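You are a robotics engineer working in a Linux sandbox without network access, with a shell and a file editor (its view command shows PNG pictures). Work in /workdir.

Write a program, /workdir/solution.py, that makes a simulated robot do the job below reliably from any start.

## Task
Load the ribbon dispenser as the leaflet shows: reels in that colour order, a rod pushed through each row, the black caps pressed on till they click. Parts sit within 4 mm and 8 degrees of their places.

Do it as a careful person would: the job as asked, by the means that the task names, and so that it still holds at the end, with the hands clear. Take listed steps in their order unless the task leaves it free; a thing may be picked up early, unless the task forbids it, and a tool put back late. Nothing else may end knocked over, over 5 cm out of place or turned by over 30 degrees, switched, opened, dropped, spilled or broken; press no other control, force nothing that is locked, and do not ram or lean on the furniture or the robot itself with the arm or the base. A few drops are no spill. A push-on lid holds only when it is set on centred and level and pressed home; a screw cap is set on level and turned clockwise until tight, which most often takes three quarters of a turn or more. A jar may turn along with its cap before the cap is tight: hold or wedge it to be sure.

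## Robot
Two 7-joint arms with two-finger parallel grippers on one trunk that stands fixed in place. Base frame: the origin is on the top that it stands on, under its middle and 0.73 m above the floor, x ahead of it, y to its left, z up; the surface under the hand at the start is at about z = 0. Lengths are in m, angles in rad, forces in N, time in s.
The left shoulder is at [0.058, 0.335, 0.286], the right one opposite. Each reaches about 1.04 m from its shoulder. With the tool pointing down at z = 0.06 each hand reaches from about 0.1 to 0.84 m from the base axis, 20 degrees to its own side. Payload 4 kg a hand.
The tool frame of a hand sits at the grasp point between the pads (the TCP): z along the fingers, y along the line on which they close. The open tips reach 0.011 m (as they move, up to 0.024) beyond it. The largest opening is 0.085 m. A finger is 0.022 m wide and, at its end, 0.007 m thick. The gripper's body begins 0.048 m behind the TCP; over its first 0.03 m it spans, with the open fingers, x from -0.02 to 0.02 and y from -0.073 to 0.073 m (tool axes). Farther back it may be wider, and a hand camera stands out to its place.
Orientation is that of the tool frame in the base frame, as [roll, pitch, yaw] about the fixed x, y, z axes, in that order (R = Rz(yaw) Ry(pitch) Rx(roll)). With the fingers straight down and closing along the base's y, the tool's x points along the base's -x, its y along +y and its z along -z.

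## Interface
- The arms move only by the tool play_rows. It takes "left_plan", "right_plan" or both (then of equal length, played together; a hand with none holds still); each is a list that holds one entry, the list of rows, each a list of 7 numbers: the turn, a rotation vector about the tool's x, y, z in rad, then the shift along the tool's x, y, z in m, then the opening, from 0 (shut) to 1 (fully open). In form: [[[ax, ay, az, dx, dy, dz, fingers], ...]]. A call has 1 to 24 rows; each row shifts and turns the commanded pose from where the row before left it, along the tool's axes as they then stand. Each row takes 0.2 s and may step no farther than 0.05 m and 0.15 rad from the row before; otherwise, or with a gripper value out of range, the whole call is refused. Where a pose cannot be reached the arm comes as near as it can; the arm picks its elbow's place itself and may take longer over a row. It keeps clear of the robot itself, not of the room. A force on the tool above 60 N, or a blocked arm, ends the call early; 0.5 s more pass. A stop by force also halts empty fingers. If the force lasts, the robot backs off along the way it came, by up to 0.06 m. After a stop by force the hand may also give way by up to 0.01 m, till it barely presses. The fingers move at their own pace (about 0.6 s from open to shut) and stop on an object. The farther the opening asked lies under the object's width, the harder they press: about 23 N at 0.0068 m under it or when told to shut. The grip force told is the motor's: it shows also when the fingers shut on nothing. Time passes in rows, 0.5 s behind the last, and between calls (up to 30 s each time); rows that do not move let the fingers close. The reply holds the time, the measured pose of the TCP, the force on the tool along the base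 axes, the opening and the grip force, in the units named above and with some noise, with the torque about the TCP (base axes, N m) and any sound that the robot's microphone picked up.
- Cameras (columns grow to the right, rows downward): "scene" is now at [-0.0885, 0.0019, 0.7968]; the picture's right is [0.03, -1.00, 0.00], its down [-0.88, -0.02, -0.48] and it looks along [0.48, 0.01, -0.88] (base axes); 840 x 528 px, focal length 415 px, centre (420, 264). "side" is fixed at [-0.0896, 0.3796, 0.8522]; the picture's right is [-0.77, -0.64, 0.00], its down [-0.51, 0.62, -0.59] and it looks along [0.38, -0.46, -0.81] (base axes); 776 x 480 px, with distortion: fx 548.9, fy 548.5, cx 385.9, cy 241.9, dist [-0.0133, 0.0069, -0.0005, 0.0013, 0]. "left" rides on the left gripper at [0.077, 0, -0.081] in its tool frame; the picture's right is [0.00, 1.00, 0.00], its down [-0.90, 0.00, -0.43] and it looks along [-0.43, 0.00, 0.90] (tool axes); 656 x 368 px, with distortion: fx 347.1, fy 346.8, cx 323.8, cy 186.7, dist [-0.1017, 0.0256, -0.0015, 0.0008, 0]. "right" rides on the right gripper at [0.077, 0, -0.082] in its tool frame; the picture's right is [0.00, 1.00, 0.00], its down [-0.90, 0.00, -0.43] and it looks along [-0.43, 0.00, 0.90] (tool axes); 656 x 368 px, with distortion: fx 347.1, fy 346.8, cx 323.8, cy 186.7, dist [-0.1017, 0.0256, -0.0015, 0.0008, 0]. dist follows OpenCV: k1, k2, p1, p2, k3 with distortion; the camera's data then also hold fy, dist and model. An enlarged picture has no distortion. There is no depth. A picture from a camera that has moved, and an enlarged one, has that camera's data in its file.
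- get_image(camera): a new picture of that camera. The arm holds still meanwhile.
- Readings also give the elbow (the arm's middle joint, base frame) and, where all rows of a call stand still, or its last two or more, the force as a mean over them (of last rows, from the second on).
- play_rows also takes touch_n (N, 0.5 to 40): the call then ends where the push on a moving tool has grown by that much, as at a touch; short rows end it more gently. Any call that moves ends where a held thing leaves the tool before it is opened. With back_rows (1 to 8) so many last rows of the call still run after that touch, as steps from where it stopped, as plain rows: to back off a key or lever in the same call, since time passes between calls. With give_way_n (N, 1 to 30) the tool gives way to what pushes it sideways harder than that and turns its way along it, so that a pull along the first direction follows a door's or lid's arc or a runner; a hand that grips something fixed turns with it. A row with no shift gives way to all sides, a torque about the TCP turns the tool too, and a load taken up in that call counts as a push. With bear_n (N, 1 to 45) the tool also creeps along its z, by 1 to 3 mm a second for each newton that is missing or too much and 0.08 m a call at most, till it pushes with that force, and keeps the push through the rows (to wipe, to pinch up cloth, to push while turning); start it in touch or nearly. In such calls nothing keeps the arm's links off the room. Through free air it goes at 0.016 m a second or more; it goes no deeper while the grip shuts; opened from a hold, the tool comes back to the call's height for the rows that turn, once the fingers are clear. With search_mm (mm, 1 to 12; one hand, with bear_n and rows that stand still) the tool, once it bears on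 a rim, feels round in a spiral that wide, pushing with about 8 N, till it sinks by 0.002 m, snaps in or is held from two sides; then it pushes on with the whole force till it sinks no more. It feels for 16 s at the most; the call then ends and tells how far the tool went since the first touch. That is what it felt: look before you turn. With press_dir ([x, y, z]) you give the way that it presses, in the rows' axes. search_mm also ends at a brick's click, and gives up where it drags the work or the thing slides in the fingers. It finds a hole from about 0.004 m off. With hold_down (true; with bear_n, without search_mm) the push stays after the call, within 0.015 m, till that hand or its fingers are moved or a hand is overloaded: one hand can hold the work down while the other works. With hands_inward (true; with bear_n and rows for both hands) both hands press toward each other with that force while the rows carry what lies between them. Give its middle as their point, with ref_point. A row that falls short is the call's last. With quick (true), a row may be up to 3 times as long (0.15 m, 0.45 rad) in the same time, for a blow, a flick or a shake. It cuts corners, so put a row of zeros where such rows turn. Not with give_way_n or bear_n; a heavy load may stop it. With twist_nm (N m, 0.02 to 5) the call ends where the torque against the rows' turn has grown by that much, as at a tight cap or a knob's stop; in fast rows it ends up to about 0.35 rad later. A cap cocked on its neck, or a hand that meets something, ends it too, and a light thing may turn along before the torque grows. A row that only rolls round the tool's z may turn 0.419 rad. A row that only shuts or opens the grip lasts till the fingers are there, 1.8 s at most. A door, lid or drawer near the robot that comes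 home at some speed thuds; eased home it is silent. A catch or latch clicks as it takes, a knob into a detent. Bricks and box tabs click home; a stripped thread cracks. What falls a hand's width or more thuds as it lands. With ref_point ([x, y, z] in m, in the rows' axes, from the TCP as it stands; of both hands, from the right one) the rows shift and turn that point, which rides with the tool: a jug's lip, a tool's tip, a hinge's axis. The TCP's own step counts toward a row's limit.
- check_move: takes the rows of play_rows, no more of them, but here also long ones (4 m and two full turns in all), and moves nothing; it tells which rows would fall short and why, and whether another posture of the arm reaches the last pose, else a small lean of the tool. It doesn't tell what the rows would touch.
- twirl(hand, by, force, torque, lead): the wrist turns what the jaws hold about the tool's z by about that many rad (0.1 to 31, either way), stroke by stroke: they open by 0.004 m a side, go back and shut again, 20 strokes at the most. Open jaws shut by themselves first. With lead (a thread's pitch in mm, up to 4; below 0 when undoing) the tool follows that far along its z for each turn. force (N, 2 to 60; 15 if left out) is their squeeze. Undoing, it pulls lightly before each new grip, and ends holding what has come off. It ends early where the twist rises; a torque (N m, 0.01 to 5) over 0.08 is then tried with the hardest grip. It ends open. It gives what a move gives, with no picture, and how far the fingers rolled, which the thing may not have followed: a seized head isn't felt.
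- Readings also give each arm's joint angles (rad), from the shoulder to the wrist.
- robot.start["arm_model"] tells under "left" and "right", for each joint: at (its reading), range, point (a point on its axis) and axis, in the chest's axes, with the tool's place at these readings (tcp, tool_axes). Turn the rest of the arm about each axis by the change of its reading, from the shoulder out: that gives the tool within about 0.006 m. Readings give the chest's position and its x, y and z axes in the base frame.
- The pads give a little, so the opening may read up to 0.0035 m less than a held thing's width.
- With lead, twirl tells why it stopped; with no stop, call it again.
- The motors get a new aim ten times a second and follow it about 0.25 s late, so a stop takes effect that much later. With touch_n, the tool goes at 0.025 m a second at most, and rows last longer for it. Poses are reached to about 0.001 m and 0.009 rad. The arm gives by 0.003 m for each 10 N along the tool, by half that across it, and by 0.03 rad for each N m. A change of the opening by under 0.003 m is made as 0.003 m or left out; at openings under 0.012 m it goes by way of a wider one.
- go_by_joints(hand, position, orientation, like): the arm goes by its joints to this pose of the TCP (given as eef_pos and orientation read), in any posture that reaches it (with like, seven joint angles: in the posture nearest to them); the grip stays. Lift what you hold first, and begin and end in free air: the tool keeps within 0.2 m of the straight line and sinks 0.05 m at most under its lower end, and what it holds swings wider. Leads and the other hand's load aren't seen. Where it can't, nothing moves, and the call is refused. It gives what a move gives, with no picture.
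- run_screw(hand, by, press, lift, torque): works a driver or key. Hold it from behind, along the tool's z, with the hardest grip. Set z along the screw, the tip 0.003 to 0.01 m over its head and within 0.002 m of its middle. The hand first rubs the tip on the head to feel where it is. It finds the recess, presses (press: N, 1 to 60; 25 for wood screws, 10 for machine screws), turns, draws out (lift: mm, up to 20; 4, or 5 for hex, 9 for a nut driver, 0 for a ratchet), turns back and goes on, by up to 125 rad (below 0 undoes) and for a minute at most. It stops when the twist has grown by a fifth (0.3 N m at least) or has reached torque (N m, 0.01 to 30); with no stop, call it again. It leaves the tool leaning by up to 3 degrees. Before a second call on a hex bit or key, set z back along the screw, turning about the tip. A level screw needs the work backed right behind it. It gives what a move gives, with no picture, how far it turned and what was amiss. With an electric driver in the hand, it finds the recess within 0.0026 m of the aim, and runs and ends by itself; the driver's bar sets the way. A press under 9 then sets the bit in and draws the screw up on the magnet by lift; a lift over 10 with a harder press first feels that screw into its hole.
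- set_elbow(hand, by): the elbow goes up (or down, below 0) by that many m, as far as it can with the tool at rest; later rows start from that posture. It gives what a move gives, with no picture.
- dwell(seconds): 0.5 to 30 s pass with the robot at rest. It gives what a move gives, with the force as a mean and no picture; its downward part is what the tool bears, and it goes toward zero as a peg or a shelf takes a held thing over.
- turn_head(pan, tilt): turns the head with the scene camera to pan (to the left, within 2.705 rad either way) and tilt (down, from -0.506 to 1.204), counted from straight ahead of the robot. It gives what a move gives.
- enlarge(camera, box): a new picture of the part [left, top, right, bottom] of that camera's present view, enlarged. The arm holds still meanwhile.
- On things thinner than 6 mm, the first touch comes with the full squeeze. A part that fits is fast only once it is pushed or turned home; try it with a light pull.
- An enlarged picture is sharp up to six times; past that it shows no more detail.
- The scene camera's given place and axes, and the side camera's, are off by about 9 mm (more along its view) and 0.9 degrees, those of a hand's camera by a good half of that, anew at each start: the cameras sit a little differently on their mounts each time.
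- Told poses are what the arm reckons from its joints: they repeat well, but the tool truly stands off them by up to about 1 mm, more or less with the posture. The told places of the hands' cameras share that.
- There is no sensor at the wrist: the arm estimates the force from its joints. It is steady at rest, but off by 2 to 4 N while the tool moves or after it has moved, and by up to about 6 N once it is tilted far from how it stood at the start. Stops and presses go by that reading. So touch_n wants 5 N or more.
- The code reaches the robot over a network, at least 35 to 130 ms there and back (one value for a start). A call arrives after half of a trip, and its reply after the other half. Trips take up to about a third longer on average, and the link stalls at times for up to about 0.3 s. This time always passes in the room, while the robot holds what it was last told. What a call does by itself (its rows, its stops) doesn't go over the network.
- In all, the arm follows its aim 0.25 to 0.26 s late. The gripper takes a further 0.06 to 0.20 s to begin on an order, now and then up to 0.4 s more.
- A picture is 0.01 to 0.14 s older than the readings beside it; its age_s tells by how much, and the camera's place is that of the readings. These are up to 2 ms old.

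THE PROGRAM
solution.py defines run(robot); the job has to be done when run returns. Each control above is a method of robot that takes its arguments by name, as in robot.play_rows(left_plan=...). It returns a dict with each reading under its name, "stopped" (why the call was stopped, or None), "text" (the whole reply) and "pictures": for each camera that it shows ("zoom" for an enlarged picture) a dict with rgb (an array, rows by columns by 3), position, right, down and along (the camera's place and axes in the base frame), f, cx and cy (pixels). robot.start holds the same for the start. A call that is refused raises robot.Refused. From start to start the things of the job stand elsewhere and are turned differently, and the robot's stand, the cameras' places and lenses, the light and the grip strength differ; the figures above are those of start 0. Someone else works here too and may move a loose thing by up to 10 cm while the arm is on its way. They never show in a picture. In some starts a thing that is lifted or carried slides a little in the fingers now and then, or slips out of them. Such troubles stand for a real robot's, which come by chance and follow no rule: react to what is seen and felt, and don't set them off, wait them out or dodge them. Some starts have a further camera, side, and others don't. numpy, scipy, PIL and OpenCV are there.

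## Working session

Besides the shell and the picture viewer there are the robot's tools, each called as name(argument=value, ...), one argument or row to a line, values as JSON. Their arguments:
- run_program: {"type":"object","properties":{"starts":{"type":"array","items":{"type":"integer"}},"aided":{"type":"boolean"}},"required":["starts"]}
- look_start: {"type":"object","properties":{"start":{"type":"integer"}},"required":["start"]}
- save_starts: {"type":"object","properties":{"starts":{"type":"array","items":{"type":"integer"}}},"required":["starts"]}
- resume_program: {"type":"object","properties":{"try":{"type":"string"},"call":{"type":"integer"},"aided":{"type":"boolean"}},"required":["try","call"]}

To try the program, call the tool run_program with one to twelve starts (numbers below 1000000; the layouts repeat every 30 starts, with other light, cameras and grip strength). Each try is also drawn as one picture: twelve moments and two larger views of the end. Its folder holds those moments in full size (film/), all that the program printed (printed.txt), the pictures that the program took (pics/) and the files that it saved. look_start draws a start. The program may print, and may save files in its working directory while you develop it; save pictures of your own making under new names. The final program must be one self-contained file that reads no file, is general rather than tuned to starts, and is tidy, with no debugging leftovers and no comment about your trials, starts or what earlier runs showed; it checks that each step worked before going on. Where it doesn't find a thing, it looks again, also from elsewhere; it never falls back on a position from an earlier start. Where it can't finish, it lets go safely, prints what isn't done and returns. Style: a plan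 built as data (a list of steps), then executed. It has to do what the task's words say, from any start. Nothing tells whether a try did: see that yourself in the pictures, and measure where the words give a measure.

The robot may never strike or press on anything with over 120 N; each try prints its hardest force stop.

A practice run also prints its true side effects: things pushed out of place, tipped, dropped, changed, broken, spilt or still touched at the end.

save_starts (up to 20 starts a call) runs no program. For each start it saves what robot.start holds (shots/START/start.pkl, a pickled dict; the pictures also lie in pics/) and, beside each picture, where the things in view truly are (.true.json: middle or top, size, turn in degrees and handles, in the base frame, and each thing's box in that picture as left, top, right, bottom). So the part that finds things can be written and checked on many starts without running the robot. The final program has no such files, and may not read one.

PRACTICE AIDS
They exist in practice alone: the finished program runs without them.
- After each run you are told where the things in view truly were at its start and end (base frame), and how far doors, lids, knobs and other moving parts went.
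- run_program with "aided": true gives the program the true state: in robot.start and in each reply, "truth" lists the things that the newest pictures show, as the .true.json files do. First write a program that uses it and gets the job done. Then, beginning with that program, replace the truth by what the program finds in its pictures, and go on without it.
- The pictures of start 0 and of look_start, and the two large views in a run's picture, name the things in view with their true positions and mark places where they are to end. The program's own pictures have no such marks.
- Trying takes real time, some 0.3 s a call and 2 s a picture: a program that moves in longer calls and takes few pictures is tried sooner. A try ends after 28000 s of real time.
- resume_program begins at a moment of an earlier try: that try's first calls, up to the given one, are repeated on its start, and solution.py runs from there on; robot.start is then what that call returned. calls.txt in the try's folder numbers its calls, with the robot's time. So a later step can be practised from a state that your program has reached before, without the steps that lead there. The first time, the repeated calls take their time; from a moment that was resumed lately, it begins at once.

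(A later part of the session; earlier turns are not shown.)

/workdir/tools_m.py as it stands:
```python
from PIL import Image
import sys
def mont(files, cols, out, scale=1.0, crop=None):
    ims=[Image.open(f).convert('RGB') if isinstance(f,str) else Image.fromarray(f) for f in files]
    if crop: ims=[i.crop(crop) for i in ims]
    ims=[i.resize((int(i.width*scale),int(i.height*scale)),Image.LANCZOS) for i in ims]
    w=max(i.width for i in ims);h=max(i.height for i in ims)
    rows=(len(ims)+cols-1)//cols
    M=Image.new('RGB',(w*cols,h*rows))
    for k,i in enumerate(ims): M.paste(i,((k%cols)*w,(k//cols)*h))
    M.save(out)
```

```bash
cd /workdir && sed -n 1350,1810p solution.py
```

```text
    """The job as a list of steps: the reels in these colours, then the rods, then the caps."""
    rows = (("far", np.array([ROW_X, 0, AXLE_Z])), ("near", np.array([-ROW_X, 0, AXLE_Z])))
    pockets = [(row, middle + (k - 1.5) * PITCH * Y) for row, middle in rows for k in range(4)]
    return ([Step(Job.seat_reel, Part(REEL, colour), row, pocket, pocket)
             for colour, (row, pocket) in zip(colours, pockets)] +
            [Step(Job.thread_rod, Part(ROD, "wood"), row, middle + ROD_BEFORE * Y, middle + ROD_HOME * Y)
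             for row, middle in rows] +
            [Step(Job.press_cap, Part(CAP, "black"), row, middle + CAP_STARTED * Y, middle + CAP_HOME * Y)
             for row, middle in rows])


def holds(part):
    """Ways in which the part may lie in the fingers, as (cost, hold). A slanting rod lies in the pads' corners."""
    kind = part.kind
    pitches = 0.155 * np.array((-6, -4.5, -3, -1, 0, 1, 3, 4.5, 6) if kind is ROD else range(-10, 11))
    for way in (1, -1):
        for pitch, (rank, along) in product(pitches, enumerate(kind.grips)):
            axis = way * np.array([np.cos(pitch), 0, np.sin(pitch)])
            depth = kind.depth + 0.009 * abs(np.tan(pitch)) * (kind is ROD)
            hold = Hold(kind, part.colour, depth * Z - along * axis, axis)
            if hold.points()[:, 2].min() > BODY_FRONT - 0.012:
                yield 3 * abs(pitch) + 0.4 * rank, hold
        if kind is not ROD:
            yield 2, Hold(kind, part.colour, (finger_reach(0.02) + kind.width / 6) * Z, way * Y)


def serves(hold):
    """Whether a part can be fitted with that hold: about level, not at the pads' very ends, a rod's tip far out."""
    if norm(hold.axis[1:]) > 0.4:
        return False
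    loose = hold.kind is not CAP and hold.at(hold.gripped)[2] > finger_reach(hold.width) - 0.002
    return not loose and (hold.kind is not ROD or hold.at(ROD_TIP)[0] > ROD_OVERHANG)


class Job(Bench):
    """The actions on the parts, and the running of the plan."""

    def __init__(self, robot):
        super().__init__(robot)
        self.plan, self.failed_grasps, self.troubles = [], [], (Trouble, robot.Refused)

    def bringing(self, step, hold):
        """The pose in which its own hand brings the step's part with that hold, or None if the hold won't do."""
        arm = self.arms[hold.kind.hand]
        pose = arm.placing(hold, self.dispenser.at(step.brought), step.sense * self.dispenser.way)
        if serves(hold) and arm.reaches(pose) and self.room(arm, pose, hold.width, step.part) > -0.0005:
            return pose

    def usable(self, arm, step):
        """The pose in which the hand brings the step's part with its present hold."""
        pose = self.bringing(step, arm.hold)
        if pose is None or arm.side != step.part.kind.hand:
            raise Trouble(f"the {step.part} needs a better grip")
        return pose

    def grasps(self, arm, step):
        """Ways to grip the step's part as (cost, pose, hold). Those like one that has failed there cost more."""
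        part = step.part
        failed = [pose.R for pose in self.failed_grasps if part.distance(pose.p) < 0.03]
        for cost, hold in holds(part):
            upright = hold.tool_for(part.centre, part.axis)
            cost += 2 * (self.bringing(step, hold) is None)
            for roll in np.arange(-31, 32) * 0.1:
                pose = upright.turned(roll * part.axis, part.centre)
                if pose.tilt < 1:
                    failures = sum((abs((pose.R * other).sum(0)) > 0.9).all() for other in failed)
                    yield cost + pose.tilt + 0.2 * angle_between(pose.R[:, 0], arm.inward) + 1.5 * failures, pose, hold

    def best_grasp(self, arm, step):
        """The pose and the opening of the grasp that costs least, where each millimetre of room lacking counts too."""
        best, least = None, np.inf
        for cost, pose, hold in sorted(self.grasps(arm, step), key=itemgetter(0)):
            if cost < least and arm.reaches(pose) and arm.reaches(pose.back(0.05)):
                room = min(self.room(arm, pose.back(back), opening, step.part)
                           for back, opening in ((0, hold.width), (0, hold.opening), (0.025, hold.opening)))
                cost += 1500 * max(0, 0.0008 - room)
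                if room > -0.003 and cost < least:
                    best, least = (pose, hold.opening), cost
        if best is None:
            raise Trouble(f"the fingers can't get at the {step.part}")
        return best

    def fetch(self, step):
        """Grips the step's part and takes it out of where it lies."""
        part = step.part
        arm = self.hand_for(part.kind, part.centre)
        self.misses.append(replace(part))
        pose, opening = self.best_grasp(arm, step)
        self.failed_grasps.append(pose)
        self.travel(arm, pose.back(0.055), opening)
        arm.go(pose.back(0.03))
        if not arm.feel(pose, 8, 0.002):
            raise Trouble(f"something is in the way to the {part}")
        arm.take(part)
        self.misses.pop()
        self.failed_grasps.clear()
        self.lift(arm)
        self.track_dispenser()
        return arm

    def lift(self, arm):
        """Raises what the hand holds, after drawing it out of a row or out from under the trunk's bracket."""
        part, way = arm.held(arm.pose), self.dispenser.way
        depth = self.depth(part)
        if depth > 0:
            level = arm.aim.turned(rotvec(swing(part.axis, way)), part.at(ROD_TIP - depth))
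            arm.go(level, level.moved(-(depth + 0.035) * way), step=0.01)
        elif box_distance(arm.aim.moved(0.05 * Z).at(hand_points(arm.hold.width)), ROBOT_BODY).min() < 0:
            arm.go(arm.aim.moved(0.006 * Z), arm.aim.moved(0.006 * Z + 0.06 * unit(flat(part.centre))), step=0.01)
        arm.go(arm.aim.moved(0.03 * Z), step=0.015)

    def check_hold(self, arm):
        """Sees how a reel or a cap lies in the fingers now."""
        guess, closing = arm.held(arm.pose), arm.pose.R[:, 1]

        def between_pads(states):
            aside = (states[:, :3] - arm.pose.p) @ closing
            return np.column_stack([states[:, :3] - np.outer(aside - np.clip(aside, -0.001, 0.001), closing),
                                    squared(states[:, 3:] @ arm.pose.R) @ arm.pose.R.T])

        states = np.concatenate([poses_near(guess.centre, spread, guess.axis, spread / guess.kind.reach, 1000)
                                 for spread in (0.002, 0.006, 0.012)])
        seen = guess.match([self.look_at(arm, guess)], states, between_pads)
        if seen.score < 0.6 * SURE:
            raise Trouble(f"the {seen} can't be made out in the fingers")
        arm.note_hold(seen)

    def gauge_rod(self, arm):
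        """Sees how a rod lies in the fingers now, by following its shaft from them toward the hand's camera."""
        rod, wide, gripped = arm.held(arm.pose), arm.look(), arm.hold.gripped
        points, axis = [rod.at(gripped)], rod.axis
        for _ in range(3):
            guess = points[-1] + 0.022 * axis
            points.append(self.zoom(guess, 0, wide).gauge(guess, axis, ROD_RADIUS))
            axis = unit(points[-1] - points[-2])
        grip, first, second, last = points
        axis = unit(last - first)
        if norm(np.cross(second - first, axis)) > 0.001 or norm(np.cross(grip - first, axis)) > 0.015:
            raise Trouble(f"the {rod} can't be made out in the fingers")
        arm.note_hold(replace(rod, centre=first + ((grip - first) @ axis - gripped) * axis, axis=axis))

    def resting_poses(self, arm):
        """Poses that set the held part on a free spot where its own hand gets at it, as (cost, pose)."""
        things = [part for part in self.parts if part is not arm.part and part.centre is not None]
        slants = (0,) if abs(arm.hold.axis[2]) < 0.7 else (0, 0.2, -0.2)  # from these it rocks back level
        axes = [Z, -Z, *(unit(heading(self.dispenser.place[2] + k * np.pi / 4) + slant * Z)
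                         for k in range(8) for slant in slants)]
        own = self.arms[arm.part.kind.hand]
        for (x, y), side, axis in product(RESTING_SPOTS, (1, -1), axes):
            lain = replace(arm.part, centre=self.dispenser.at([x, side * y, 0]), axis=axis)
            lain.centre += (BOARD_Z * (y < BOARD[1, 1]) - lain.points()[:, 2].min()) * Z
            points = lain.points()
            room = min(0.04, self.dispenser.free_round(points), *(thing.distance(points).min() for thing in things))
            handy = self.hand_for(lain.kind, lain.centre) is own and own.reaches(Pose(lain.centre, own.rest.R))
            if room > 0.012 and handy and box_distance(points, WORKSPACE).max() < -0.08:
                for roll in np.arange(-3, 3.2, 0.25):
                    pose = arm.hold.tool_for(lain.centre, axis, roll)
                    effort = 0.3 * pose.turn_to(arm.aim) + 3 * norm(pose.p - arm.aim.p)
                    if pose.tilt < 1:
                        yield abs(axis[2]) * (8 - 100 * room) + pose.tilt + effort - 25 * room, pose

    def lay_down(self, arm):
        """Sets what the hand holds on a free spot, with its axis level if that can be."""
        with suppress(Trouble):
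            (self.gauge_rod if arm.part.kind is ROD else self.check_hold)(arm)
        for drop, (_, pose) in product((0.003, 0.02), sorted(self.resting_poses(arm), key=itemgetter(0))):
            if arm.reaches(pose) and self.room(arm, pose.moved(drop * Z), arm.hold.opening) > 0:
                self.travel(arm, pose.moved(0.025 * Z))
                arm.feel(pose.moved(-0.012 * Z), 6, 0.002, 0.003)
                arm.release()
                return
        raise Trouble(f"there is no free spot for the {arm.part}")

    def in_place(self, seen, step):
        mark = ROD_NECK * (seen.kind is ROD)
        return (norm(seen.at(mark) - self.dispenser.at(step.place + mark * Y)) < PLACE_TOLERANCE and
                abs(seen.axis @ self.dispenser.way) > np.cos(ANGLE_TOLERANCE))

    def shows_done(self, view, step, share=0.8):
        """Whether the view bears out the step's part in its place, and no pose near it much better.

        The board's lines may feign a rod's head, so that needs either the colour of wood or a sure match.
        """
        place, way = self.dispenser.at(step.place), step.sense * self.dispenser.way
        head = plane_grid(place + (ROD_END + 0.008) * way, np.cross(way, Z), way, 0.007, 0.004, 0.001)
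        doubtful = step.part.kind is ROD and sample(view.likeness("wood", place), view.project(head)).mean() < 0.4

        def match(shift, wobble):
            low, high = np.r_[place - shift, way - wobble], np.r_[place + shift, way + wobble]
            return step.part.match([view], RANDOM.uniform(low, high, (1500, 6)),
                                   lambda states: with_unit_axes(np.clip(states, low, high)), EXACT[1:-1],
                                   self.dispenser.entry).score

        return match(0.002, 0.03) > max(SURE * (1 if doubtful else 0.75), share * match(0.012, 0.3))

    def note_done(self, step):
        step.part.centre, step.part.axis = self.dispenser.at(step.place), step.sense * self.dispenser.way
        if step.part not in self.fitted:
            self.fitted.append(step.part)

    def confirm(self, step, view):
        """A first look at the fitted part, which a wall may partly hide. The reviews are stricter."""
        if not self.shows_done(view, step, 0.7):
            raise Trouble(f"the {step.part} isn't seen in its place")

    def seat_reel(self, step):
        """Lowers the reel into its pocket, feeling for it along the row if it lands on a divider."""
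        if self.in_place(step.part, step):
            return self.note_done(step)
        arm = self.fetch(step)
        self.travel(arm, self.usable(arm, step).moved(0.055 * Z))
        for offset in POCKET_OFFSETS:
            self.check_hold(arm)
            goal = self.usable(arm, step).moved(offset * self.dispenser.way)
            arm.go(goal.moved(0.022 * Z), step=0.015)
            if arm.feel(goal.moved(-0.002 * Z), 6, 0.006, 0.004):
                arm.release()
                self.note_done(step)
                arm.go(arm.aim.moved(0.055 * Z), step=0.02)
                return self.confirm(step, arm.look())
            arm.go(goal.moved(0.035 * Z), step=0.015)
        raise Trouble(f"the {step.part} won't go into its pocket")

    def start_rod(self, step):
        """Takes the rod and pushes it in as far as the fingers can follow."""
        arm, way = self.fetch(step), self.dispenser.way
        self.travel(arm, self.usable(arm, step).moved(0.02 * Z))
        for offset in HOLE_OFFSETS:
            self.gauge_rod(arm)
            start = self.usable(arm, step).moved(offset)
            hand = self.dispenser.local(start.at(hand_points(arm.hold.width)))
            stroke = -WALL_OUT - hand[hand[:, 2] < WALL_Z + 0.005, 1].max() - 0.003
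            arm.go(start, step=0.01)
            if arm.feel(start.moved(stroke * way), 10, 0.003):
                arm.release()
                arm.go(arm.aim.moved(0.045 * Z), step=0.02)
                return
            arm.go(start, step=0.01)
        raise Trouble("the rod won't go into its row")

    def get_behind(self, arm, point, way):
        """Brings the shut fingers down a little short of the point."""
        self.travel(arm, arm.behind(point - 0.012 * way, way).moved(0.04 * Z), 0)
        if not arm.feel(arm.behind(point - 0.012 * way, way), 8, 0.002, 0.01):
            raise Trouble(f"something is in the way of the {arm.side} fingers")

    def thread_rod(self, step):
        """Starts the rod in its row, and pushes it home by its head with the shut fingers."""
        rod, arm = step.part, self.arms["right"]
        if self.in_place(rod, step):
            return self.note_done(step)
        if self.depth(rod) <= 0:
            self.start_rod(step)
        elif self.depth(rod) < ROD_STARTED or angle_between(rod.axis, self.dispenser.way) > 0.1 or step.tries % 3 == 0:
            self.fetch(step)
            raise Trouble("the rod had stuck, and has been drawn out for a new start")
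        way, home = self.dispenser.way, self.dispenser.at(step.place + ROD_END * Y)
        self.get_behind(arm, home + (rod.at(ROD_END) - home) @ way * way, way)
        through = arm.feel(arm.behind(home + 0.004 * way, way), 10, 0.007)
        rod.centre = self.dispenser.at(step.place) + (arm.pose.p - arm.behind(home, way).p) @ way * way
        arm.go(arm.aim.moved(-0.01 * way), arm.aim.moved(0.05 * Z - 0.01 * way), step=0.02)
        if not through:
            raise Trouble("the rod won't go home")
        self.note_done(step)
        self.confirm(step, self.zoom(rod.centre, 0.16))

    def back_rod(self, step):
        """Sets the right hand's shut fingers against the head of the row's rod."""
        arm, way = self.arms["right"], self.dispenser.way
        head = self.dispenser.at([step.place[0], ROD_HOME + ROD_END, AXLE_Z])
        self.get_behind(arm, head, way)
        arm.feel(arm.behind(head + 0.005 * way, way), 7, 0.008, 0.002)

    def start_cap(self, step):
        """Takes the cap and slips it over the rod's tip, feeling round for that if it doesn't go on."""
        arm = self.fetch(step)
        way, arm.clicked = self.dispenser.way, False
        self.travel(arm, self.usable(arm, step).moved(CAP_SHOWN * way))
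        self.back_rod(step)
        for offset in HOLE_OFFSETS:
            self.check_hold(arm)
            goal = self.usable(arm, step).moved(offset)
            arm.go(goal.moved(0.016 * way), step=0.01)
            if arm.feel(goal.moved(-0.003 * way), 8, 0.007, 0.002):
                arm.release()
                arm.go(arm.aim.moved(0.045 * Z), step=0.02)
                return
            arm.go(goal.moved(CAP_SHOWN * way), step=0.01)
        raise Trouble("the cap won't go onto the rod's tip")

    def move_both(self, goals, step):
        """Moves both hands at once and lets them settle. Tells whether that ran to its end."""
        paths = {arm: arm.path([goal], step) for arm, goal in goals.items()}
        count, plans = max(map(len, paths.values())) + 2, {}
        for arm, path in paths.items():
            plans |= arm.plan(path + path[-1:] * (count - len(path)))
        reply = self.robot.play_rows(**plans)
        for arm, goal in goals.items():
            arm.read(reply)
            arm.aim = arm.pose if reply["stopped"] else goal
        return not reply["stopped"]

    def squeeze(self):
        """Presses the hands together along the rods, ever harder till just past a click, and parts them again."""
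        ways = {arm: arm.inward[1] * self.dispenser.way for arm in self.arms.values()}
        for force in PRESSES:
            clicked = self.arms["left"].clicked
            goals = {arm: arm.aim.moved(GIVE * np.clip(force + arm.force @ way, 0, 7) * way)
                     for arm, way in ways.items()}
            if not self.move_both(goals, 0.004) or clicked:
                break
        for distance in (0, 0.025):
            self.move_both({arm: arm.pose.moved(-distance * way) for arm, way in ways.items()}, 0.01)

    def press_cap(self, step):
        """Starts the cap on its rod, and presses it till it clicks while the other hand backs the rod."""
        cap, arm = step.part, self.arms["left"]
        if self.dispenser.on_tip(cap.centre):
            self.back_rod(step)
        else:
            self.start_cap(step)
        way = self.dispenser.way
        home = self.dispenser.at(step.place + CAP_END * Y + HOLE_OFFSETS[(step.tries - 1) % len(HOLE_OFFSETS)])
        self.get_behind(arm, home + ((cap.centre - home) @ way + CAP_END) * way, -way)
        arm.feel(arm.behind(home, -way), 8, 0.008, 0.002)
        self.squeeze()
        if not arm.clicked:
            raise Trouble("the cap didn't click")
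        arm.clicked = False
        self.note_done(step)
        self.free_hands()

    def free_hands(self):
        """Draws the hands back from the work, has them set down what they hold, and sends them to rest."""
        for arm in self.arms.values():
            if arm.part and arm.part.kind is CAP and self.dispenser.on_tip(arm.held(arm.pose).centre):
                arm.release()
            if arm.part:
                self.lift(arm)
            elif arm.aim.p[2] < TRAVEL_HEIGHTS[0]:
                arm.go(arm.aim.back(0.05), step=0.02)
        for arm in self.arms.values():
            if arm.part:
                self.make_way(arm)
                self.lay_down(arm)
                arm.go(arm.aim.back(0.05), step=0.02)
        self.make_way()

    def locked(self, step):
        """Whether a rod or a cap that came after it holds the step's part in its row, or may do so."""
        later = [other.part for other in self.plan[self.plan.index(step):]
                 if other.tries and other.row == step.row and other.part.kind is not step.part.kind]
        return any(part in self.fitted or part.centre is None or self.depth(part) > 0 for part in later)

    def review(self):
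        """Looks over the fitted reels and rods, and tells which aren't seen in place. Loose ones are taken up again."""
        self.free_hands()
        if not self.track_dispenser():
            self.find_dispenser()
        view, amiss = self.zoom(self.dispenser.at(AXLE_Z * Z), 0.16), []
        for step in self.plan:
            if step.part in self.fitted:
                self.note_done(step)
                if not (step.part.kind is CAP or self.shows_done(view, step) or
                        self.inspect(step.part, replace(step.part), False) and self.in_place(step.part, step)):
                    print(f"{step}: no longer seen in its place")
                    amiss.append(step)
                    if not self.locked(step):
                        self.fitted.remove(step.part)
        self.make_way()
        return amiss

    def row_match(self, step, view):
        """The rod, however deep it may be in the step's row, that the view bears out best."""
        hole = self.dispenser.at([step.place[0], -WALL_OUT, AXLE_Z])

        def through_hole(states):
            axes = unit(states[:, 3:])
            along = np.clip(((states[:, :3] - hole) * axes).sum(1, keepdims=True), -ROD_TIP, -ROD_NECK)
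            return np.column_stack([hole + along * axes, axes])

        return step.part.match([view], poses_near(hole, 0.07, self.dispenser.way, 0.07), through_hole,
                               entry=self.dispenser.entry)

    def left_in_row(self, step):
        """Looks whether a failed try has left a rod in the step's row, and takes it for the step's rod if so."""
        if step.part.kind is not ROD or not step.tries:
            return False
        seen = self.row_match(step, self.zoom(self.dispenser.at([0, -0.15, AXLE_Z]), 0.2))
        return seen.score > 0.9 * SURE and self.inspect(step.part, seen, False)

    def perform(self, step):
        found = self.left_in_row(step)
        step.tries += 1
        if not found:
            self.locate(step.part)
        step.action(self, step)

    def undone(self):
        return [step for step in self.plan if step.part not in self.fitted]

    def next_step(self):
        """The first step that is undone. A reel that keeps failing waits for other reels to get out of its way."""
        reels = [step for step in self.undone() if step.part.kind is REEL]
        return min(reels, key=lambda step: step.tries // 3) if reels else self.undone()[0]

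    def persist(self, action):
        """Runs an action, up to three times if it meets with trouble."""
        for left in (2, 1, 0):
            try:
                return action()
            except self.troubles as trouble:
                if not left:
                    raise
                print(f"Once more: {trouble}")

    def execute(self, plan):
        """Takes the steps in their order, with a review after each sort of part and after any trouble."""
        self.plan, self.parts, amiss = plan, [step.part for step in plan], []
        self.survey(self.board_views(), REEL, ROD)
        while self.undone():
            step = self.next_step()
            if step.tries == TRIES:
                raise Trouble(f"the {step} failed {TRIES} times")
            try:
                self.perform(step)
                if any(other.part.kind is step.part.kind for other in self.undone()):
                    continue
            except self.troubles as trouble:
                print(f"{step}: {trouble}")
            amiss = self.persist(self.review)
        if amiss:
            raise Trouble("the last review didn't find in its place: " + ", ".join(map(str, amiss)))

    def give_up(self):
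        """Leaves the hands empty and clear. What can't be set on a free spot is set down where it is."""
        with suppress(*self.troubles):
            self.free_hands()
        for arm in self.arms.values():
            with suppress(*self.troubles):
                if arm.part:
                    arm.feel(arm.aim.moved(-arm.aim.p[2] * Z), 6, 0.002)
                    arm.release()
                arm.go(arm.aim.raised(0.2))


def run(robot):
    job = Job(robot)
    try:
        job.persist(job.ready_arms)
        job.persist(job.calibrate)
        job.execute(make_plan(job.persist(job.read_leaflet)))
        print("Done: the dispenser is loaded.")
    except Exception as trouble:
        job.give_up()
        print(f"Stopped: {trouble}")
        print("Not done:", ", ".join(map(str, job.undone())) or ("the last check" if job.plan else "the whole job"))
```

run_program(
  starts=[81001,81034,81067,81100,81133,81166,81199,81232,81265,81298],
)

```text
start 81001: the program ran to its end; ended at 755 s after 431 calls; force stops 0; side effects: none; picture: runs/061_start81001/film.png
truly, at the start (base frame, m): green ribbon reel middle [0.292, 0.346, 0.036], turned 0.0 degrees; teal ribbon reel middle [0.387, 0.19, 0.036], turned 0.0 degrees; blue ribbon reel middle [0.292, 0.242, 0.036], turned 0.0 degrees; purple ribbon reel middle [0.387, 0.294, 0.036], turned 0.0 degrees; wooden rod middle [0.253, -0.187, 0.027], turned -157.0 degrees; pink ribbon reel middle [0.292, 0.294, 0.036], turned 0.0 degrees; red ribbon reel middle [0.387, 0.346, 0.036], turned 0.0 degrees; orange ribbon reel middle [0.292, 0.19, 0.036], turned 0.0 degrees; yellow ribbon reel middle [0.387, 0.242, 0.036], turned 0.0 degrees; wooden rod middle [0.211, -0.188, 0.027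], turned -157.0 degrees; black end cap middle [0.222, 0.154, 0.022], turned 0.0 degrees; black end cap middle [0.222, 0.209, 0.022], turned 0.0 degrees; ribbon dispenser middle [0.335, 0.03, 0.036], turned -90.0 degrees; ribbon work board middle [0.325, 0.03, 0.013], turned -90.0 degrees; ribbon leaflet middle [0.599, -0.017, 0.133], turned -86.0 degrees
truly, at the end (base frame, m): green ribbon reel middle [0.293, 0.078, 0.042], turned -180.0 degrees; teal ribbon reel middle [0.295, 0.046, 0.042], turned 0.0 degrees; blue ribbon reel middle [0.295, 0.014, 0.042], turned 0.0 degrees; purple ribbon reel middle [0.295, -0.018, 0.042], turned 0.0 degrees; wooden rod middle [0.374, 0.024, 0.041], turned -180.0 degrees; pink ribbon reel middle [0.375, 0.079, 0.042], turned 0.0 degrees; red ribbon reel middle [0.375, 0.047, 0.042], turned 1.0 degrees; orange ribbon reel middle [0.375, 0.014, 0.042], turned 0.0 degrees; yellow ribbon reel middle [0.375, -0.018, 0.042], turned 0.0 degrees; wooden rod middle [0.294, 0.024, 0.041], turned -180.0 degrees; black end cap middle [0.294, 0.113, 0.041], turned 0.0 degrees; black end cap middle [0.374, 0.113, 0.041], turned 2.0 degrees
green reel of the near row: the green reel slipped out of the fingers
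Once more: the left arm was stopped: stopped in row 1 (left hand): the held thing left the tool; the commanded pose is now the measured one
green reel of the near row: the green reel needs a better grip
black cap of the near row: the fingers did not shut on the black cap as they should
Done: the dispenser is loaded.

start 81034: the program ran to its end; ended at 574 s after 348 calls; force stops 0; side effects: none; picture: runs/061_start81034/film.png
truly, at the start (base frame, m): green ribbon reel middle [0.242, 0.296, 0.036], turned 0.0 degrees; teal ribbon reel middle [0.337, 0.14, 0.036], turned 0.0 degrees; blue ribbon reel middle [0.242, 0.192, 0.036], turned 0.0 degrees; purple ribbon reel middle [0.337, 0.244, 0.036], turned 0.0 degrees; wooden rod middle [0.203, -0.238, 0.027], turned -157.0 degrees; pink ribbon reel middle [0.242, 0.244, 0.036], turned 0.0 degrees; red ribbon reel middle [0.337, 0.296, 0.036], turned 0.0 degrees; orange ribbon reel middle [0.242, 0.14, 0.036], turned 0.0 degrees; yellow ribbon reel middle [0.337, 0.192, 0.036], turned 0.0 degrees; wooden rod middle [0.161, -0.238, 0.027], turned -157.0 degrees; black end cap middle [0.172, 0.104, 0.022], turned 0.0 degrees; black end cap middle [0.172, 0.159, 0.022], turned 0.0 degrees; ribbon leaflet middle [0.554, 0.026, 0.133], turned -87.0 degrees; ribbon dispenser middle [0.285, -0.02, 0.036], turned -90.0 degrees; ribbon work board middle [0.275, -0.02, 0.013], turned -90.0 degrees
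truly, at the end (base frame, m): green ribbon reel middle [0.244, 0.029, 0.042], turned 180.0 degrees; teal ribbon reel middle [0.245, -0.004, 0.042], turned 0.0 degrees; blue ribbon reel middle [0.246, -0.036, 0.042], turned 0.0 degrees; purple ribbon reel middle [0.245, -0.068, 0.042], turned 0.0 degrees; wooden rod middle [0.325, -0.025, 0.041], turned -180.0 degrees; pink ribbon reel middle [0.324, 0.029, 0.042], turned 180.0 degrees; red ribbon reel middle [0.324, -0.003, 0.042], turned 0.0 degrees; orange ribbon reel middle [0.325, -0.035, 0.042], turned 0.0 degrees; yellow ribbon reel middle [0.325, -0.067, 0.042], turned 0.0 degrees; wooden rod middle [0.245, -0.025, 0.041], turned -180.0 degrees; black end cap middle [0.244, 0.064, 0.041], turned 0.0 degrees; black end cap middle [0.324, 0.064, 0.041], turned 0.0 degrees
Done: the dispenser is loaded.

start 81067: the program ran to its end; ended at 801 s after 489 calls; force stops 0; side effects: none; picture: runs/061_start81067/film.png
truly, at the start (base frame, m): green ribbon reel middle [0.292, 0.346, 0.036], turned 0.0 degrees; teal ribbon reel middle [0.387, 0.19, 0.036], turned 0.0 degrees; blue ribbon reel middle [0.292, 0.242, 0.036], turned 0.0 degrees; purple ribbon reel middle [0.387, 0.294, 0.036], turned 0.0 degrees; wooden rod middle [0.253, -0.187, 0.027], turned -157.0 degrees; pink ribbon reel middle [0.292, 0.294, 0.036], turned 0.0 degrees; red ribbon reel middle [0.387, 0.346, 0.036], turned 0.0 degrees; orange ribbon reel middle [0.292, 0.19, 0.036], turned 0.0 degrees; yellow ribbon reel middle [0.387, 0.242, 0.036], turned 0.0 degrees; wooden rod middle [0.211, -0.188, 0.027], turned -157.0 degrees; black end cap middle [0.222, 0.154, 0.022], turned 0.0 degrees; black end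 cap middle [0.222, 0.209, 0.022], turned 0.0 degrees; ribbon dispenser middle [0.335, 0.03, 0.036], turned -90.0 degrees; ribbon work board middle [0.325, 0.03, 0.013], turned -90.0 degrees; ribbon leaflet middle [0.611, -0.013, 0.133], turned -91.0 degrees
truly, at the end (base frame, m): green ribbon reel middle [0.294, 0.078, 0.042], turned -180.0 degrees; teal ribbon reel middle [0.295, 0.047, 0.042], turned 0.0 degrees; blue ribbon reel middle [0.295, 0.015, 0.042], turned 0.0 degrees; purple ribbon reel middle [0.295, -0.017, 0.042], turned 0.0 degrees; wooden rod middle [0.375, 0.025, 0.041], turned -180.0 degrees; pink ribbon reel middle [0.374, 0.078, 0.042], turned 180.0 degrees; red ribbon reel middle [0.374, 0.047, 0.042], turned 180.0 degrees; orange ribbon reel middle [0.375, 0.015, 0.042], turned 0.0 degrees; yellow ribbon reel middle [0.376, -0.017, 0.042], turned 0.0 degrees; wooden rod middle [0.294, 0.025, 0.041], turned -180.0 degrees; black end cap middle [0.294, 0.114, 0.041], turned 0.0 degrees; black end cap middle [0.374, 0.114, 0.041], turned 0.0 degrees
black cap of the near row: the black cap needs a better grip
black cap of the near row: the black cap needs a better grip
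Done: the dispenser is loaded.

start 81100: the program ran to its end; ended at 631 s after 362 calls; force stops 0; side effects: none; picture: runs/061_start81100/film.png
truly, at the start (base frame, m): green ribbon reel middle [0.292, 0.196, 0.036], turned 0.0 degrees; teal ribbon reel middle [0.387, 0.04, 0.036], turned 0.0 degrees; blue ribbon reel middle [0.292, 0.092, 0.036], turned 0.0 degrees; purple ribbon reel middle [0.387, 0.144, 0.036], turned 0.0 degrees; wooden rod middle [0.253, -0.337, 0.027], turned -157.0 degrees; pink ribbon reel middle [0.292, 0.144, 0.036], turned 0.0 degrees; red ribbon reel middle [0.387, 0.196, 0.036], turned 0.0 degrees; orange ribbon reel middle [0.292, 0.04, 0.036], turned 0.0 degrees; yellow ribbon reel middle [0.387, 0.092, 0.036], turned 0.0 degrees; wooden rod middle [0.211, -0.338, 0.027], turned -157.0 degrees; black end cap middle [0.222, 0.004, 0.022], turned 0.0 degrees; black end cap middle [0.222, 0.059, 0.022], turned 0.0 degrees; ribbon leaflet middle [0.598, -0.057, 0.133], turned -85.0 degrees; ribbon dispenser middle [0.335, -0.12, 0.036], turned -90.0 degrees; ribbon work board middle [0.325, -0.12, 0.013], turned -90.0 degrees
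truly, at the end (base frame, m): green ribbon reel middle [0.296, -0.072, 0.042], turned 0.0 degrees; teal ribbon reel middle [0.296, -0.104, 0.042], turned 0.0 degrees; blue ribbon reel middle [0.296, -0.136, 0.042], turned 0.0 degrees; purple ribbon reel middle [0.296, -0.167, 0.042], turned 0.0 degrees; wooden rod middle [0.376, -0.125, 0.041], turned -180.0 degrees; pink ribbon reel middle [0.376, -0.071, 0.042], turned 0.0 degrees; red ribbon reel middle [0.376, -0.104, 0.042], turned 0.0 degrees; orange ribbon reel middle [0.376, -0.135, 0.042], turned -180.0 degrees; yellow ribbon reel middle [0.375, -0.167, 0.042], turned 0.0 degrees; wooden rod middle [0.295, -0.125, 0.041], turned -180.0 degrees; black end cap middle [0.375, -0.036, 0.041], turned 0.0 degrees; black end cap middle [0.295, -0.036, 0.041], turned 0.0 degrees; ribbon dispenser middle [0.335, -0.12, 0.036], turned -90.0 degrees
orange reel of the far row: the orange reel slipped out of the fingers
Once more: the left arm was stopped: stopped in row 3 (left hand): the held thing left the tool; the commanded pose is now the measured one
Done: the dispenser is loaded.

start 81133: the program ran to its end; ended at 589 s after 350 calls; force stops 0; side effects: none; picture: runs/061_start81133/film.png
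truly, at the start (base frame, m): green ribbon reel middle [0.292, 0.246, 0.036], turned 0.0 degrees; teal ribbon reel middle [0.387, 0.09, 0.036], turned 0.0 degrees; blue ribbon reel middle [0.292, 0.142, 0.036], turned 0.0 degrees; purple ribbon reel middle [0.387, 0.194, 0.036], turned 0.0 degrees; wooden rod middle [0.253, -0.288, 0.027], turned -157.0 degrees; pink ribbon reel middle [0.292, 0.194, 0.036], turned 0.0 degrees; red ribbon reel middle [0.387, 0.246, 0.036], turned 0.0 degrees; orange ribbon reel middle [0.292, 0.09, 0.036], turned 0.0 degrees; yellow ribbon reel middle [0.387, 0.142, 0.036], turned 0.0 degrees; wooden rod middle [0.211, -0.288, 0.027], turned -157.0 degrees; black end cap middle [0.222, 0.054, 0.022], turned 0.0 degrees; black end cap middle [0.222, 0.109, 0.022], turned 0.0 degrees; ribbon dispenser middle [0.335, -0.07, 0.036], turned -90.0 degrees; ribbon leaflet middle [0.591, -0.066, 0.133], turned -94.0 degrees; ribbon work board middle [0.325, -0.07, 0.013], turned -90.0 degrees
truly, at the end (base frame, m): green ribbon reel middle [0.296, -0.022, 0.042], turned 0.0 degrees; teal ribbon reel middle [0.296, -0.053, 0.042], turned 0.0 degrees; blue ribbon reel middle [0.296, -0.086, 0.042], turned 0.0 degrees; purple ribbon reel middle [0.296, -0.118, 0.042], turned 0.0 degrees; wooden rod middle [0.375, -0.075, 0.041], turned 180.0 degrees; pink ribbon reel middle [0.376, -0.021, 0.042], turned 0.0 degrees; red ribbon reel middle [0.376, -0.053, 0.042], turned 0.0 degrees; orange ribbon reel middle [0.376, -0.085, 0.042], turned 0.0 degrees; yellow ribbon reel middle [0.376, -0.117, 0.042], turned 0.0 degrees; wooden rod middle [0.295, -0.076, 0.041], turned -180.0 degrees; black end cap middle [0.295, 0.013, 0.041], turned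 0.0 degrees; black end cap middle [0.375, 0.013, 0.041], turned 0.0 degrees
Done: the dispenser is loaded.

start 81166: the program ran to its end; ended at 595 s after 347 calls; force stops 0; side effects: none; picture: runs/061_start81166/film.png
truly, at the start (base frame, m): green ribbon reel middle [0.242, 0.296, 0.036], turned 0.0 degrees; teal ribbon reel middle [0.337, 0.14, 0.036], turned 0.0 degrees; blue ribbon reel middle [0.242, 0.192, 0.036], turned 0.0 degrees; purple ribbon reel middle [0.337, 0.244, 0.036], turned 0.0 degrees; wooden rod middle [0.203, -0.238, 0.027], turned -157.0 degrees; pink ribbon reel middle [0.242, 0.244, 0.036], turned 0.0 degrees; red ribbon reel middle [0.337, 0.296, 0.036], turned 0.0 degrees; orange ribbon reel middle [0.242, 0.14, 0.036], turned 0.0 degrees; yellow ribbon reel middle [0.337, 0.192, 0.036], turned 0.0 degrees; wooden rod middle [0.161, -0.238, 0.027], turned -157.0 degrees; black end cap middle [0.172, 0.104, 0.022], turned 0.0 degrees; black end cap middle [0.172, 0.159, 0.022], turned 0.0 degrees; ribbon leaflet middle [0.551, -0.022, 0.133], turned -91.0 degrees; ribbon dispenser middle [0.285, -0.02, 0.036], turned -90.0 degrees; ribbon work board middle [0.275, -0.02, 0.013], turned -90.0 degrees
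truly, at the end (base frame, m): green ribbon reel middle [0.243, 0.028, 0.042], turned -180.0 degrees; teal ribbon reel middle [0.244, -0.004, 0.042], turned 0.0 degrees; blue ribbon reel middle [0.245, -0.036, 0.042], turned 0.0 degrees; purple ribbon reel middle [0.245, -0.068, 0.042], turned 0.0 degrees; wooden rod middle [0.325, -0.026, 0.041], turned -180.0 degrees; pink ribbon reel middle [0.324, 0.029, 0.042], turned -180.0 degrees; red ribbon reel middle [0.324, -0.004, 0.042], turned 0.0 degrees; orange ribbon reel middle [0.324, -0.036, 0.042], turned 0.0 degrees; yellow ribbon reel middle [0.325, -0.067, 0.042], turned 0.0 degrees; wooden rod middle [0.244, -0.025, 0.041], turned -180.0 degrees; black end cap middle [0.324, 0.063, 0.041], turned 2.0 degrees; black end cap middle [0.244, 0.064, 0.041], turned -180.0 degrees
Done: the dispenser is loaded.

start 81199: the program ran to its end; ended at 753 s after 442 calls; force stops 0; side effects: none; picture: runs/061_start81199/film.png
truly, at the start (base frame, m): green ribbon reel middle [0.242, 0.246, 0.036], turned 0.0 degrees; teal ribbon reel middle [0.337, 0.09, 0.036], turned 0.0 degrees; blue ribbon reel middle [0.242, 0.142, 0.036], turned 0.0 degrees; purple ribbon reel middle [0.337, 0.194, 0.036], turned 0.0 degrees; wooden rod middle [0.203, -0.288, 0.027], turned -157.0 degrees; pink ribbon reel middle [0.242, 0.194, 0.036], turned 0.0 degrees; red ribbon reel middle [0.337, 0.246, 0.036], turned 0.0 degrees; orange ribbon reel middle [0.242, 0.09, 0.036], turned 0.0 degrees; yellow ribbon reel middle [0.337, 0.142, 0.036], turned 0.0 degrees; wooden rod middle [0.161, -0.288, 0.027], turned -157.0 degrees; black end cap middle [0.172, 0.054, 0.022], turned 0.0 degrees; black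 end cap middle [0.172, 0.109, 0.022], turned 0.0 degrees; ribbon leaflet middle [0.542, -0.148, 0.133], turned -90.0 degrees; ribbon dispenser middle [0.285, -0.07, 0.036], turned -90.0 degrees; ribbon work board middle [0.275, -0.07, 0.013], turned -90.0 degrees
truly, at the end (base frame, m): green ribbon reel middle [0.245, -0.022, 0.042], turned -179.0 degrees; teal ribbon reel middle [0.246, -0.053, 0.042], turned 0.0 degrees; blue ribbon reel middle [0.245, -0.085, 0.042], turned 0.0 degrees; purple ribbon reel middle [0.246, -0.117, 0.042], turned 0.0 degrees; wooden rod middle [0.325, -0.075, 0.041], turned -180.0 degrees; pink ribbon reel middle [0.325, -0.021, 0.042], turned -180.0 degrees; red ribbon reel middle [0.325, -0.053, 0.042], turned 0.0 degrees; orange ribbon reel middle [0.326, -0.085, 0.042], turned 0.0 degrees; yellow ribbon reel middle [0.326, -0.117, 0.042], turned 0.0 degrees; wooden rod middle [0.245, -0.075, 0.041], turned -180.0 degrees; black end cap middle [0.245, 0.014, 0.041], turned 0.0 degrees; black end cap middle [0.325, 0.014, 0.041], turned 0.0 degrees; ribbon leaflet middle [0.542, -0.148, 0.133], turned -90.0 degrees
red reel of the far row: the red reel has slid in the fingers
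red reel of the far row: the red reel needs a better grip
teal reel of the near row: the teal reel needs a better grip
Done: the dispenser is loaded.

start 81232: the program ran to its end; ended at 589 s after 356 calls; force stops 0; side effects: none; picture: runs/061_start81232/film.png
truly, at the start (base frame, m): green ribbon reel middle [0.242, 0.296, 0.036], turned 0.0 degrees; teal ribbon reel middle [0.337, 0.14, 0.036], turned 0.0 degrees; blue ribbon reel middle [0.242, 0.192, 0.036], turned 0.0 degrees; purple ribbon reel middle [0.337, 0.244, 0.036], turned 0.0 degrees; wooden rod middle [0.203, -0.238, 0.027], turned -157.0 degrees; pink ribbon reel middle [0.242, 0.244, 0.036], turned 0.0 degrees; red ribbon reel middle [0.337, 0.296, 0.036], turned 0.0 degrees; orange ribbon reel middle [0.242, 0.14, 0.036], turned 0.0 degrees; yellow ribbon reel middle [0.337, 0.192, 0.036], turned 0.0 degrees; wooden rod middle [0.161, -0.238, 0.027], turned -157.0 degrees; black end cap middle [0.172, 0.104, 0.022], turned 0.0 degrees; black end cap middle [0.172, 0.159, 0.022], turned 0.0 degrees; ribbon leaflet middle [0.527, -0.081, 0.133], turned -89.0 degrees; ribbon dispenser middle [0.285, -0.02, 0.036], turned -90.0 degrees; ribbon work board middle [0.275, -0.02, 0.013], turned -90.0 degrees
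truly, at the end (base frame, m): green ribbon reel middle [0.244, 0.029, 0.042], turned 180.0 degrees; teal ribbon reel middle [0.245, -0.003, 0.042], turned 0.0 degrees; blue ribbon reel middle [0.245, -0.036, 0.042], turned 0.0 degrees; purple ribbon reel middle [0.245, -0.067, 0.042], turned 0.0 degrees; wooden rod middle [0.325, -0.026, 0.041], turned -180.0 degrees; pink ribbon reel middle [0.324, 0.028, 0.042], turned -180.0 degrees; red ribbon reel middle [0.325, -0.004, 0.042], turned 1.0 degrees; orange ribbon reel middle [0.326, -0.036, 0.042], turned 0.0 degrees; yellow ribbon reel middle [0.325, -0.067, 0.042], turned 0.0 degrees; wooden rod middle [0.245, -0.025, 0.041], turned -180.0 degrees; black end cap middle [0.245, 0.064, 0.041], turned 0.0 degrees; black end cap middle [0.325, 0.063, 0.041], turned 0.0 degrees
Done: the dispenser is loaded.

start 81265: the program ran to its end; ended at 606 s after 354 calls; force stops 0; side effects: none; picture: runs/061_start81265/film.png
truly, at the start (base frame, m): green ribbon reel middle [0.242, 0.246, 0.036], turned 0.0 degrees; teal ribbon reel middle [0.337, 0.09, 0.036], turned 0.0 degrees; blue ribbon reel middle [0.242, 0.142, 0.036], turned 0.0 degrees; purple ribbon reel middle [0.337, 0.194, 0.036], turned 0.0 degrees; wooden rod middle [0.203, -0.288, 0.027], turned -157.0 degrees; pink ribbon reel middle [0.242, 0.194, 0.036], turned 0.0 degrees; red ribbon reel middle [0.337, 0.246, 0.036], turned 0.0 degrees; orange ribbon reel middle [0.242, 0.09, 0.036], turned 0.0 degrees; yellow ribbon reel middle [0.337, 0.142, 0.036], turned 0.0 degrees; wooden rod middle [0.161, -0.288, 0.027], turned -157.0 degrees; black end cap middle [0.172, 0.054, 0.022], turned 0.0 degrees; black end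 cap middle [0.172, 0.109, 0.022], turned 0.0 degrees; ribbon leaflet middle [0.538, -0.145, 0.133], turned -86.0 degrees; ribbon dispenser middle [0.285, -0.07, 0.036], turned -90.0 degrees; ribbon work board middle [0.275, -0.07, 0.013], turned -90.0 degrees
truly, at the end (base frame, m): green ribbon reel middle [0.244, -0.021, 0.042], turned -180.0 degrees; teal ribbon reel middle [0.246, -0.053, 0.042], turned 0.0 degrees; blue ribbon reel middle [0.246, -0.085, 0.042], turned 0.0 degrees; purple ribbon reel middle [0.245, -0.117, 0.042], turned 0.0 degrees; wooden rod middle [0.325, -0.076, 0.041], turned -180.0 degrees; pink ribbon reel middle [0.324, -0.021, 0.042], turned -180.0 degrees; red ribbon reel middle [0.326, -0.053, 0.042], turned 0.0 degrees; orange ribbon reel middle [0.326, -0.085, 0.042], turned 0.0 degrees; yellow ribbon reel middle [0.326, -0.117, 0.042], turned 0.0 degrees; wooden rod middle [0.245, -0.075, 0.041], turned -180.0 degrees; black end cap middle [0.245, 0.014, 0.041], turned 0.0 degrees; black end cap middle [0.325, 0.013, 0.041], turned 0.0 degrees; ribbon leaflet middle [0.538, -0.145, 0.133], turned -86.0 degrees
Done: the dispenser is loaded.

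start 81298: the program ran to its end; ended at 577 s after 352 calls; force stops 0; side effects: none; picture: runs/061_start81298/film.png
truly, at the start (base frame, m): green ribbon reel middle [0.292, 0.246, 0.036], turned 0.0 degrees; teal ribbon reel middle [0.387, 0.09, 0.036], turned 0.0 degrees; blue ribbon reel middle [0.292, 0.142, 0.036], turned 0.0 degrees; purple ribbon reel middle [0.387, 0.194, 0.036], turned 0.0 degrees; wooden rod middle [0.253, -0.287, 0.027], turned -157.0 degrees; pink ribbon reel middle [0.292, 0.194, 0.036], turned 0.0 degrees; red ribbon reel middle [0.387, 0.246, 0.036], turned 0.0 degrees; orange ribbon reel middle [0.292, 0.09, 0.036], turned 0.0 degrees; yellow ribbon reel middle [0.387, 0.142, 0.036], turned 0.0 degrees; wooden rod middle [0.211, -0.288, 0.027], turned -157.0 degrees; black end cap middle [0.222, 0.054, 0.022], turned 0.0 degrees; black end cap middle [0.222, 0.109, 0.022], turned 0.0 degrees; ribbon leaflet middle [0.59, -0.024, 0.133], turned -93.0 degrees; ribbon dispenser middle [0.335, -0.07, 0.036], turned -90.0 degrees; ribbon work board middle [0.325, -0.07, 0.013], turned -90.0 degrees
truly, at the end (base frame, m): green ribbon reel middle [0.296, -0.021, 0.042], turned 0.0 degrees; teal ribbon reel middle [0.296, -0.054, 0.042], turned 0.0 degrees; blue ribbon reel middle [0.296, -0.085, 0.042], turned 0.0 degrees; purple ribbon reel middle [0.296, -0.117, 0.042], turned 0.0 degrees; wooden rod middle [0.376, -0.075, 0.041], turned -180.0 degrees; pink ribbon reel middle [0.376, -0.021, 0.042], turned 0.0 degrees; red ribbon reel middle [0.376, -0.053, 0.042], turned 0.0 degrees; orange ribbon reel middle [0.377, -0.085, 0.042], turned 0.0 degrees; yellow ribbon reel middle [0.377, -0.116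, 0.042], turned 0.0 degrees; wooden rod middle [0.295, -0.075, 0.041], turned -180.0 degrees; black end cap middle [0.295, 0.014, 0.041], turned 0.0 degrees; black end cap middle [0.376, 0.013, 0.041], turned 0.0 degrees
Done: the dispenser is loaded.
```

```bash
cd /workdir && cat dbg.py | head -60; cat t58.py; for r in 061_start81166 061_start81067 061_start81001 060_start71168 061_start81199 061_start81100; do echo "== $r"; ls runs/$r | tr '\n' ' '; echo; grep -n -i -E "snap|click|thud|heard" runs/$r/calls.txt | cut -c1-220 | head; done; sed -n 1,5p runs/061_start81166/calls.txt | cut -c1-300
```

```text
from core import *
from tools_m import mont
def draw(part,view,size=260,like=False,pad=1.5):
    o=Outline(part.kind,part.colour,view,part.centre); uv,n,m,sh,bo=o.trace(np.r_[part.centre,part.axis][None])
    c=view.project(part.centre); r=part.kind.reach*view.scale(part.centre)*(pad if part.kind.name!='rod' else 1.1); k=size/2/r
    M=np.array([[k,0,size/2-k*c[0]],[0,k,size/2-k*c[1]]])
    src=np.dstack([norm(o.image[...,:2])*400]*2+[o.image[...,2]*255]) if like else 255*(view.rgb/255)**.75
    im=np.ascontiguousarray(np.clip(cv2.warpAffine(np.float32(src),M,(size,size),flags=cv2.INTER_CUBIC),0,255).astype(np.uint8))
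    for p,s,b in zip(uv[0],sh[0],bo[0]):
        if s: cv2.circle(im,tuple(int(x*16) for x in M@[*p,1]),16,(0,255,0) if b else (255,255,0),-1,cv2.LINE_AA,4)
    return im
import json,pickle,glob
from PIL import Image
from functools import lru_cache
@lru_cache(None)
def callmap(run):
    L=[l.split() for l in open(f'/workdir/runs/{run}/calls.txt') if l.strip()[:1].isdigit()]
    F=sorted((f for f in glob.glob(f'/workdir/runs/{run}/pics/*.png') if not f.split('/')[-1].startswith('000_')),key=lambda f:int(f.split('/')[-1].split('_')[0]))
    N=[int(l[0]) for l in L if l[3] in('get_image','enlarge')]; assert len(F)>=len(N)-1,(len(F),len(N))
    return dict(zip(N,F))
def pic(run,n):
    f=callmap(run)[n]; d=json.load(open(f[:-3]+'json')); d['rgb']=np.array(Image.open(f).convert('RGB')); return d
KINDS=dict(reel=REEL,rod=ROD,cap=CAP)
def recs(run): return pickle.load(open(f'/workdir/runs/{run}/records.pkl','rb'))
def views_of(run,r): return [View(pic(run,n[0]),Camera(n[1],m,g)) for n,m,g in r['views']]
def seen_of(r): return Part(KINDS[r['kind']],r['colour'],*r['seen'])
np.set_printoptions(precision=1,suppress=True,linewidth=200)
from dbg import *
import sys
r=sys.argv[1]; ims=[cv2.resize(pic(r,int(n))['rgb'],(656,400)) for n in sys.argv[2:]]; mont(ims,3,'v.png',0.8)
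== 061_start81166
calls.txt film film.png pics printed.txt solution.py 
== 061_start81067
calls.txt film film.png pics printed.txt solution.py 
== 061_start81001
calls.txt film film.png pics printed.txt solution.py 
== 060_start71168
calls.txt film film.png pics printed.txt solution.py 
== 061_start81199
calls.txt film film.png pics printed.txt solution.py 
== 061_start81100
calls.txt film film.png pics printed.txt solution.py 
1 4.5 s play_rows
2 9.3 s go_by_joints
3 10.3 s play_rows
4 23.5 s go_by_joints
5 24.7 s turn_head
```

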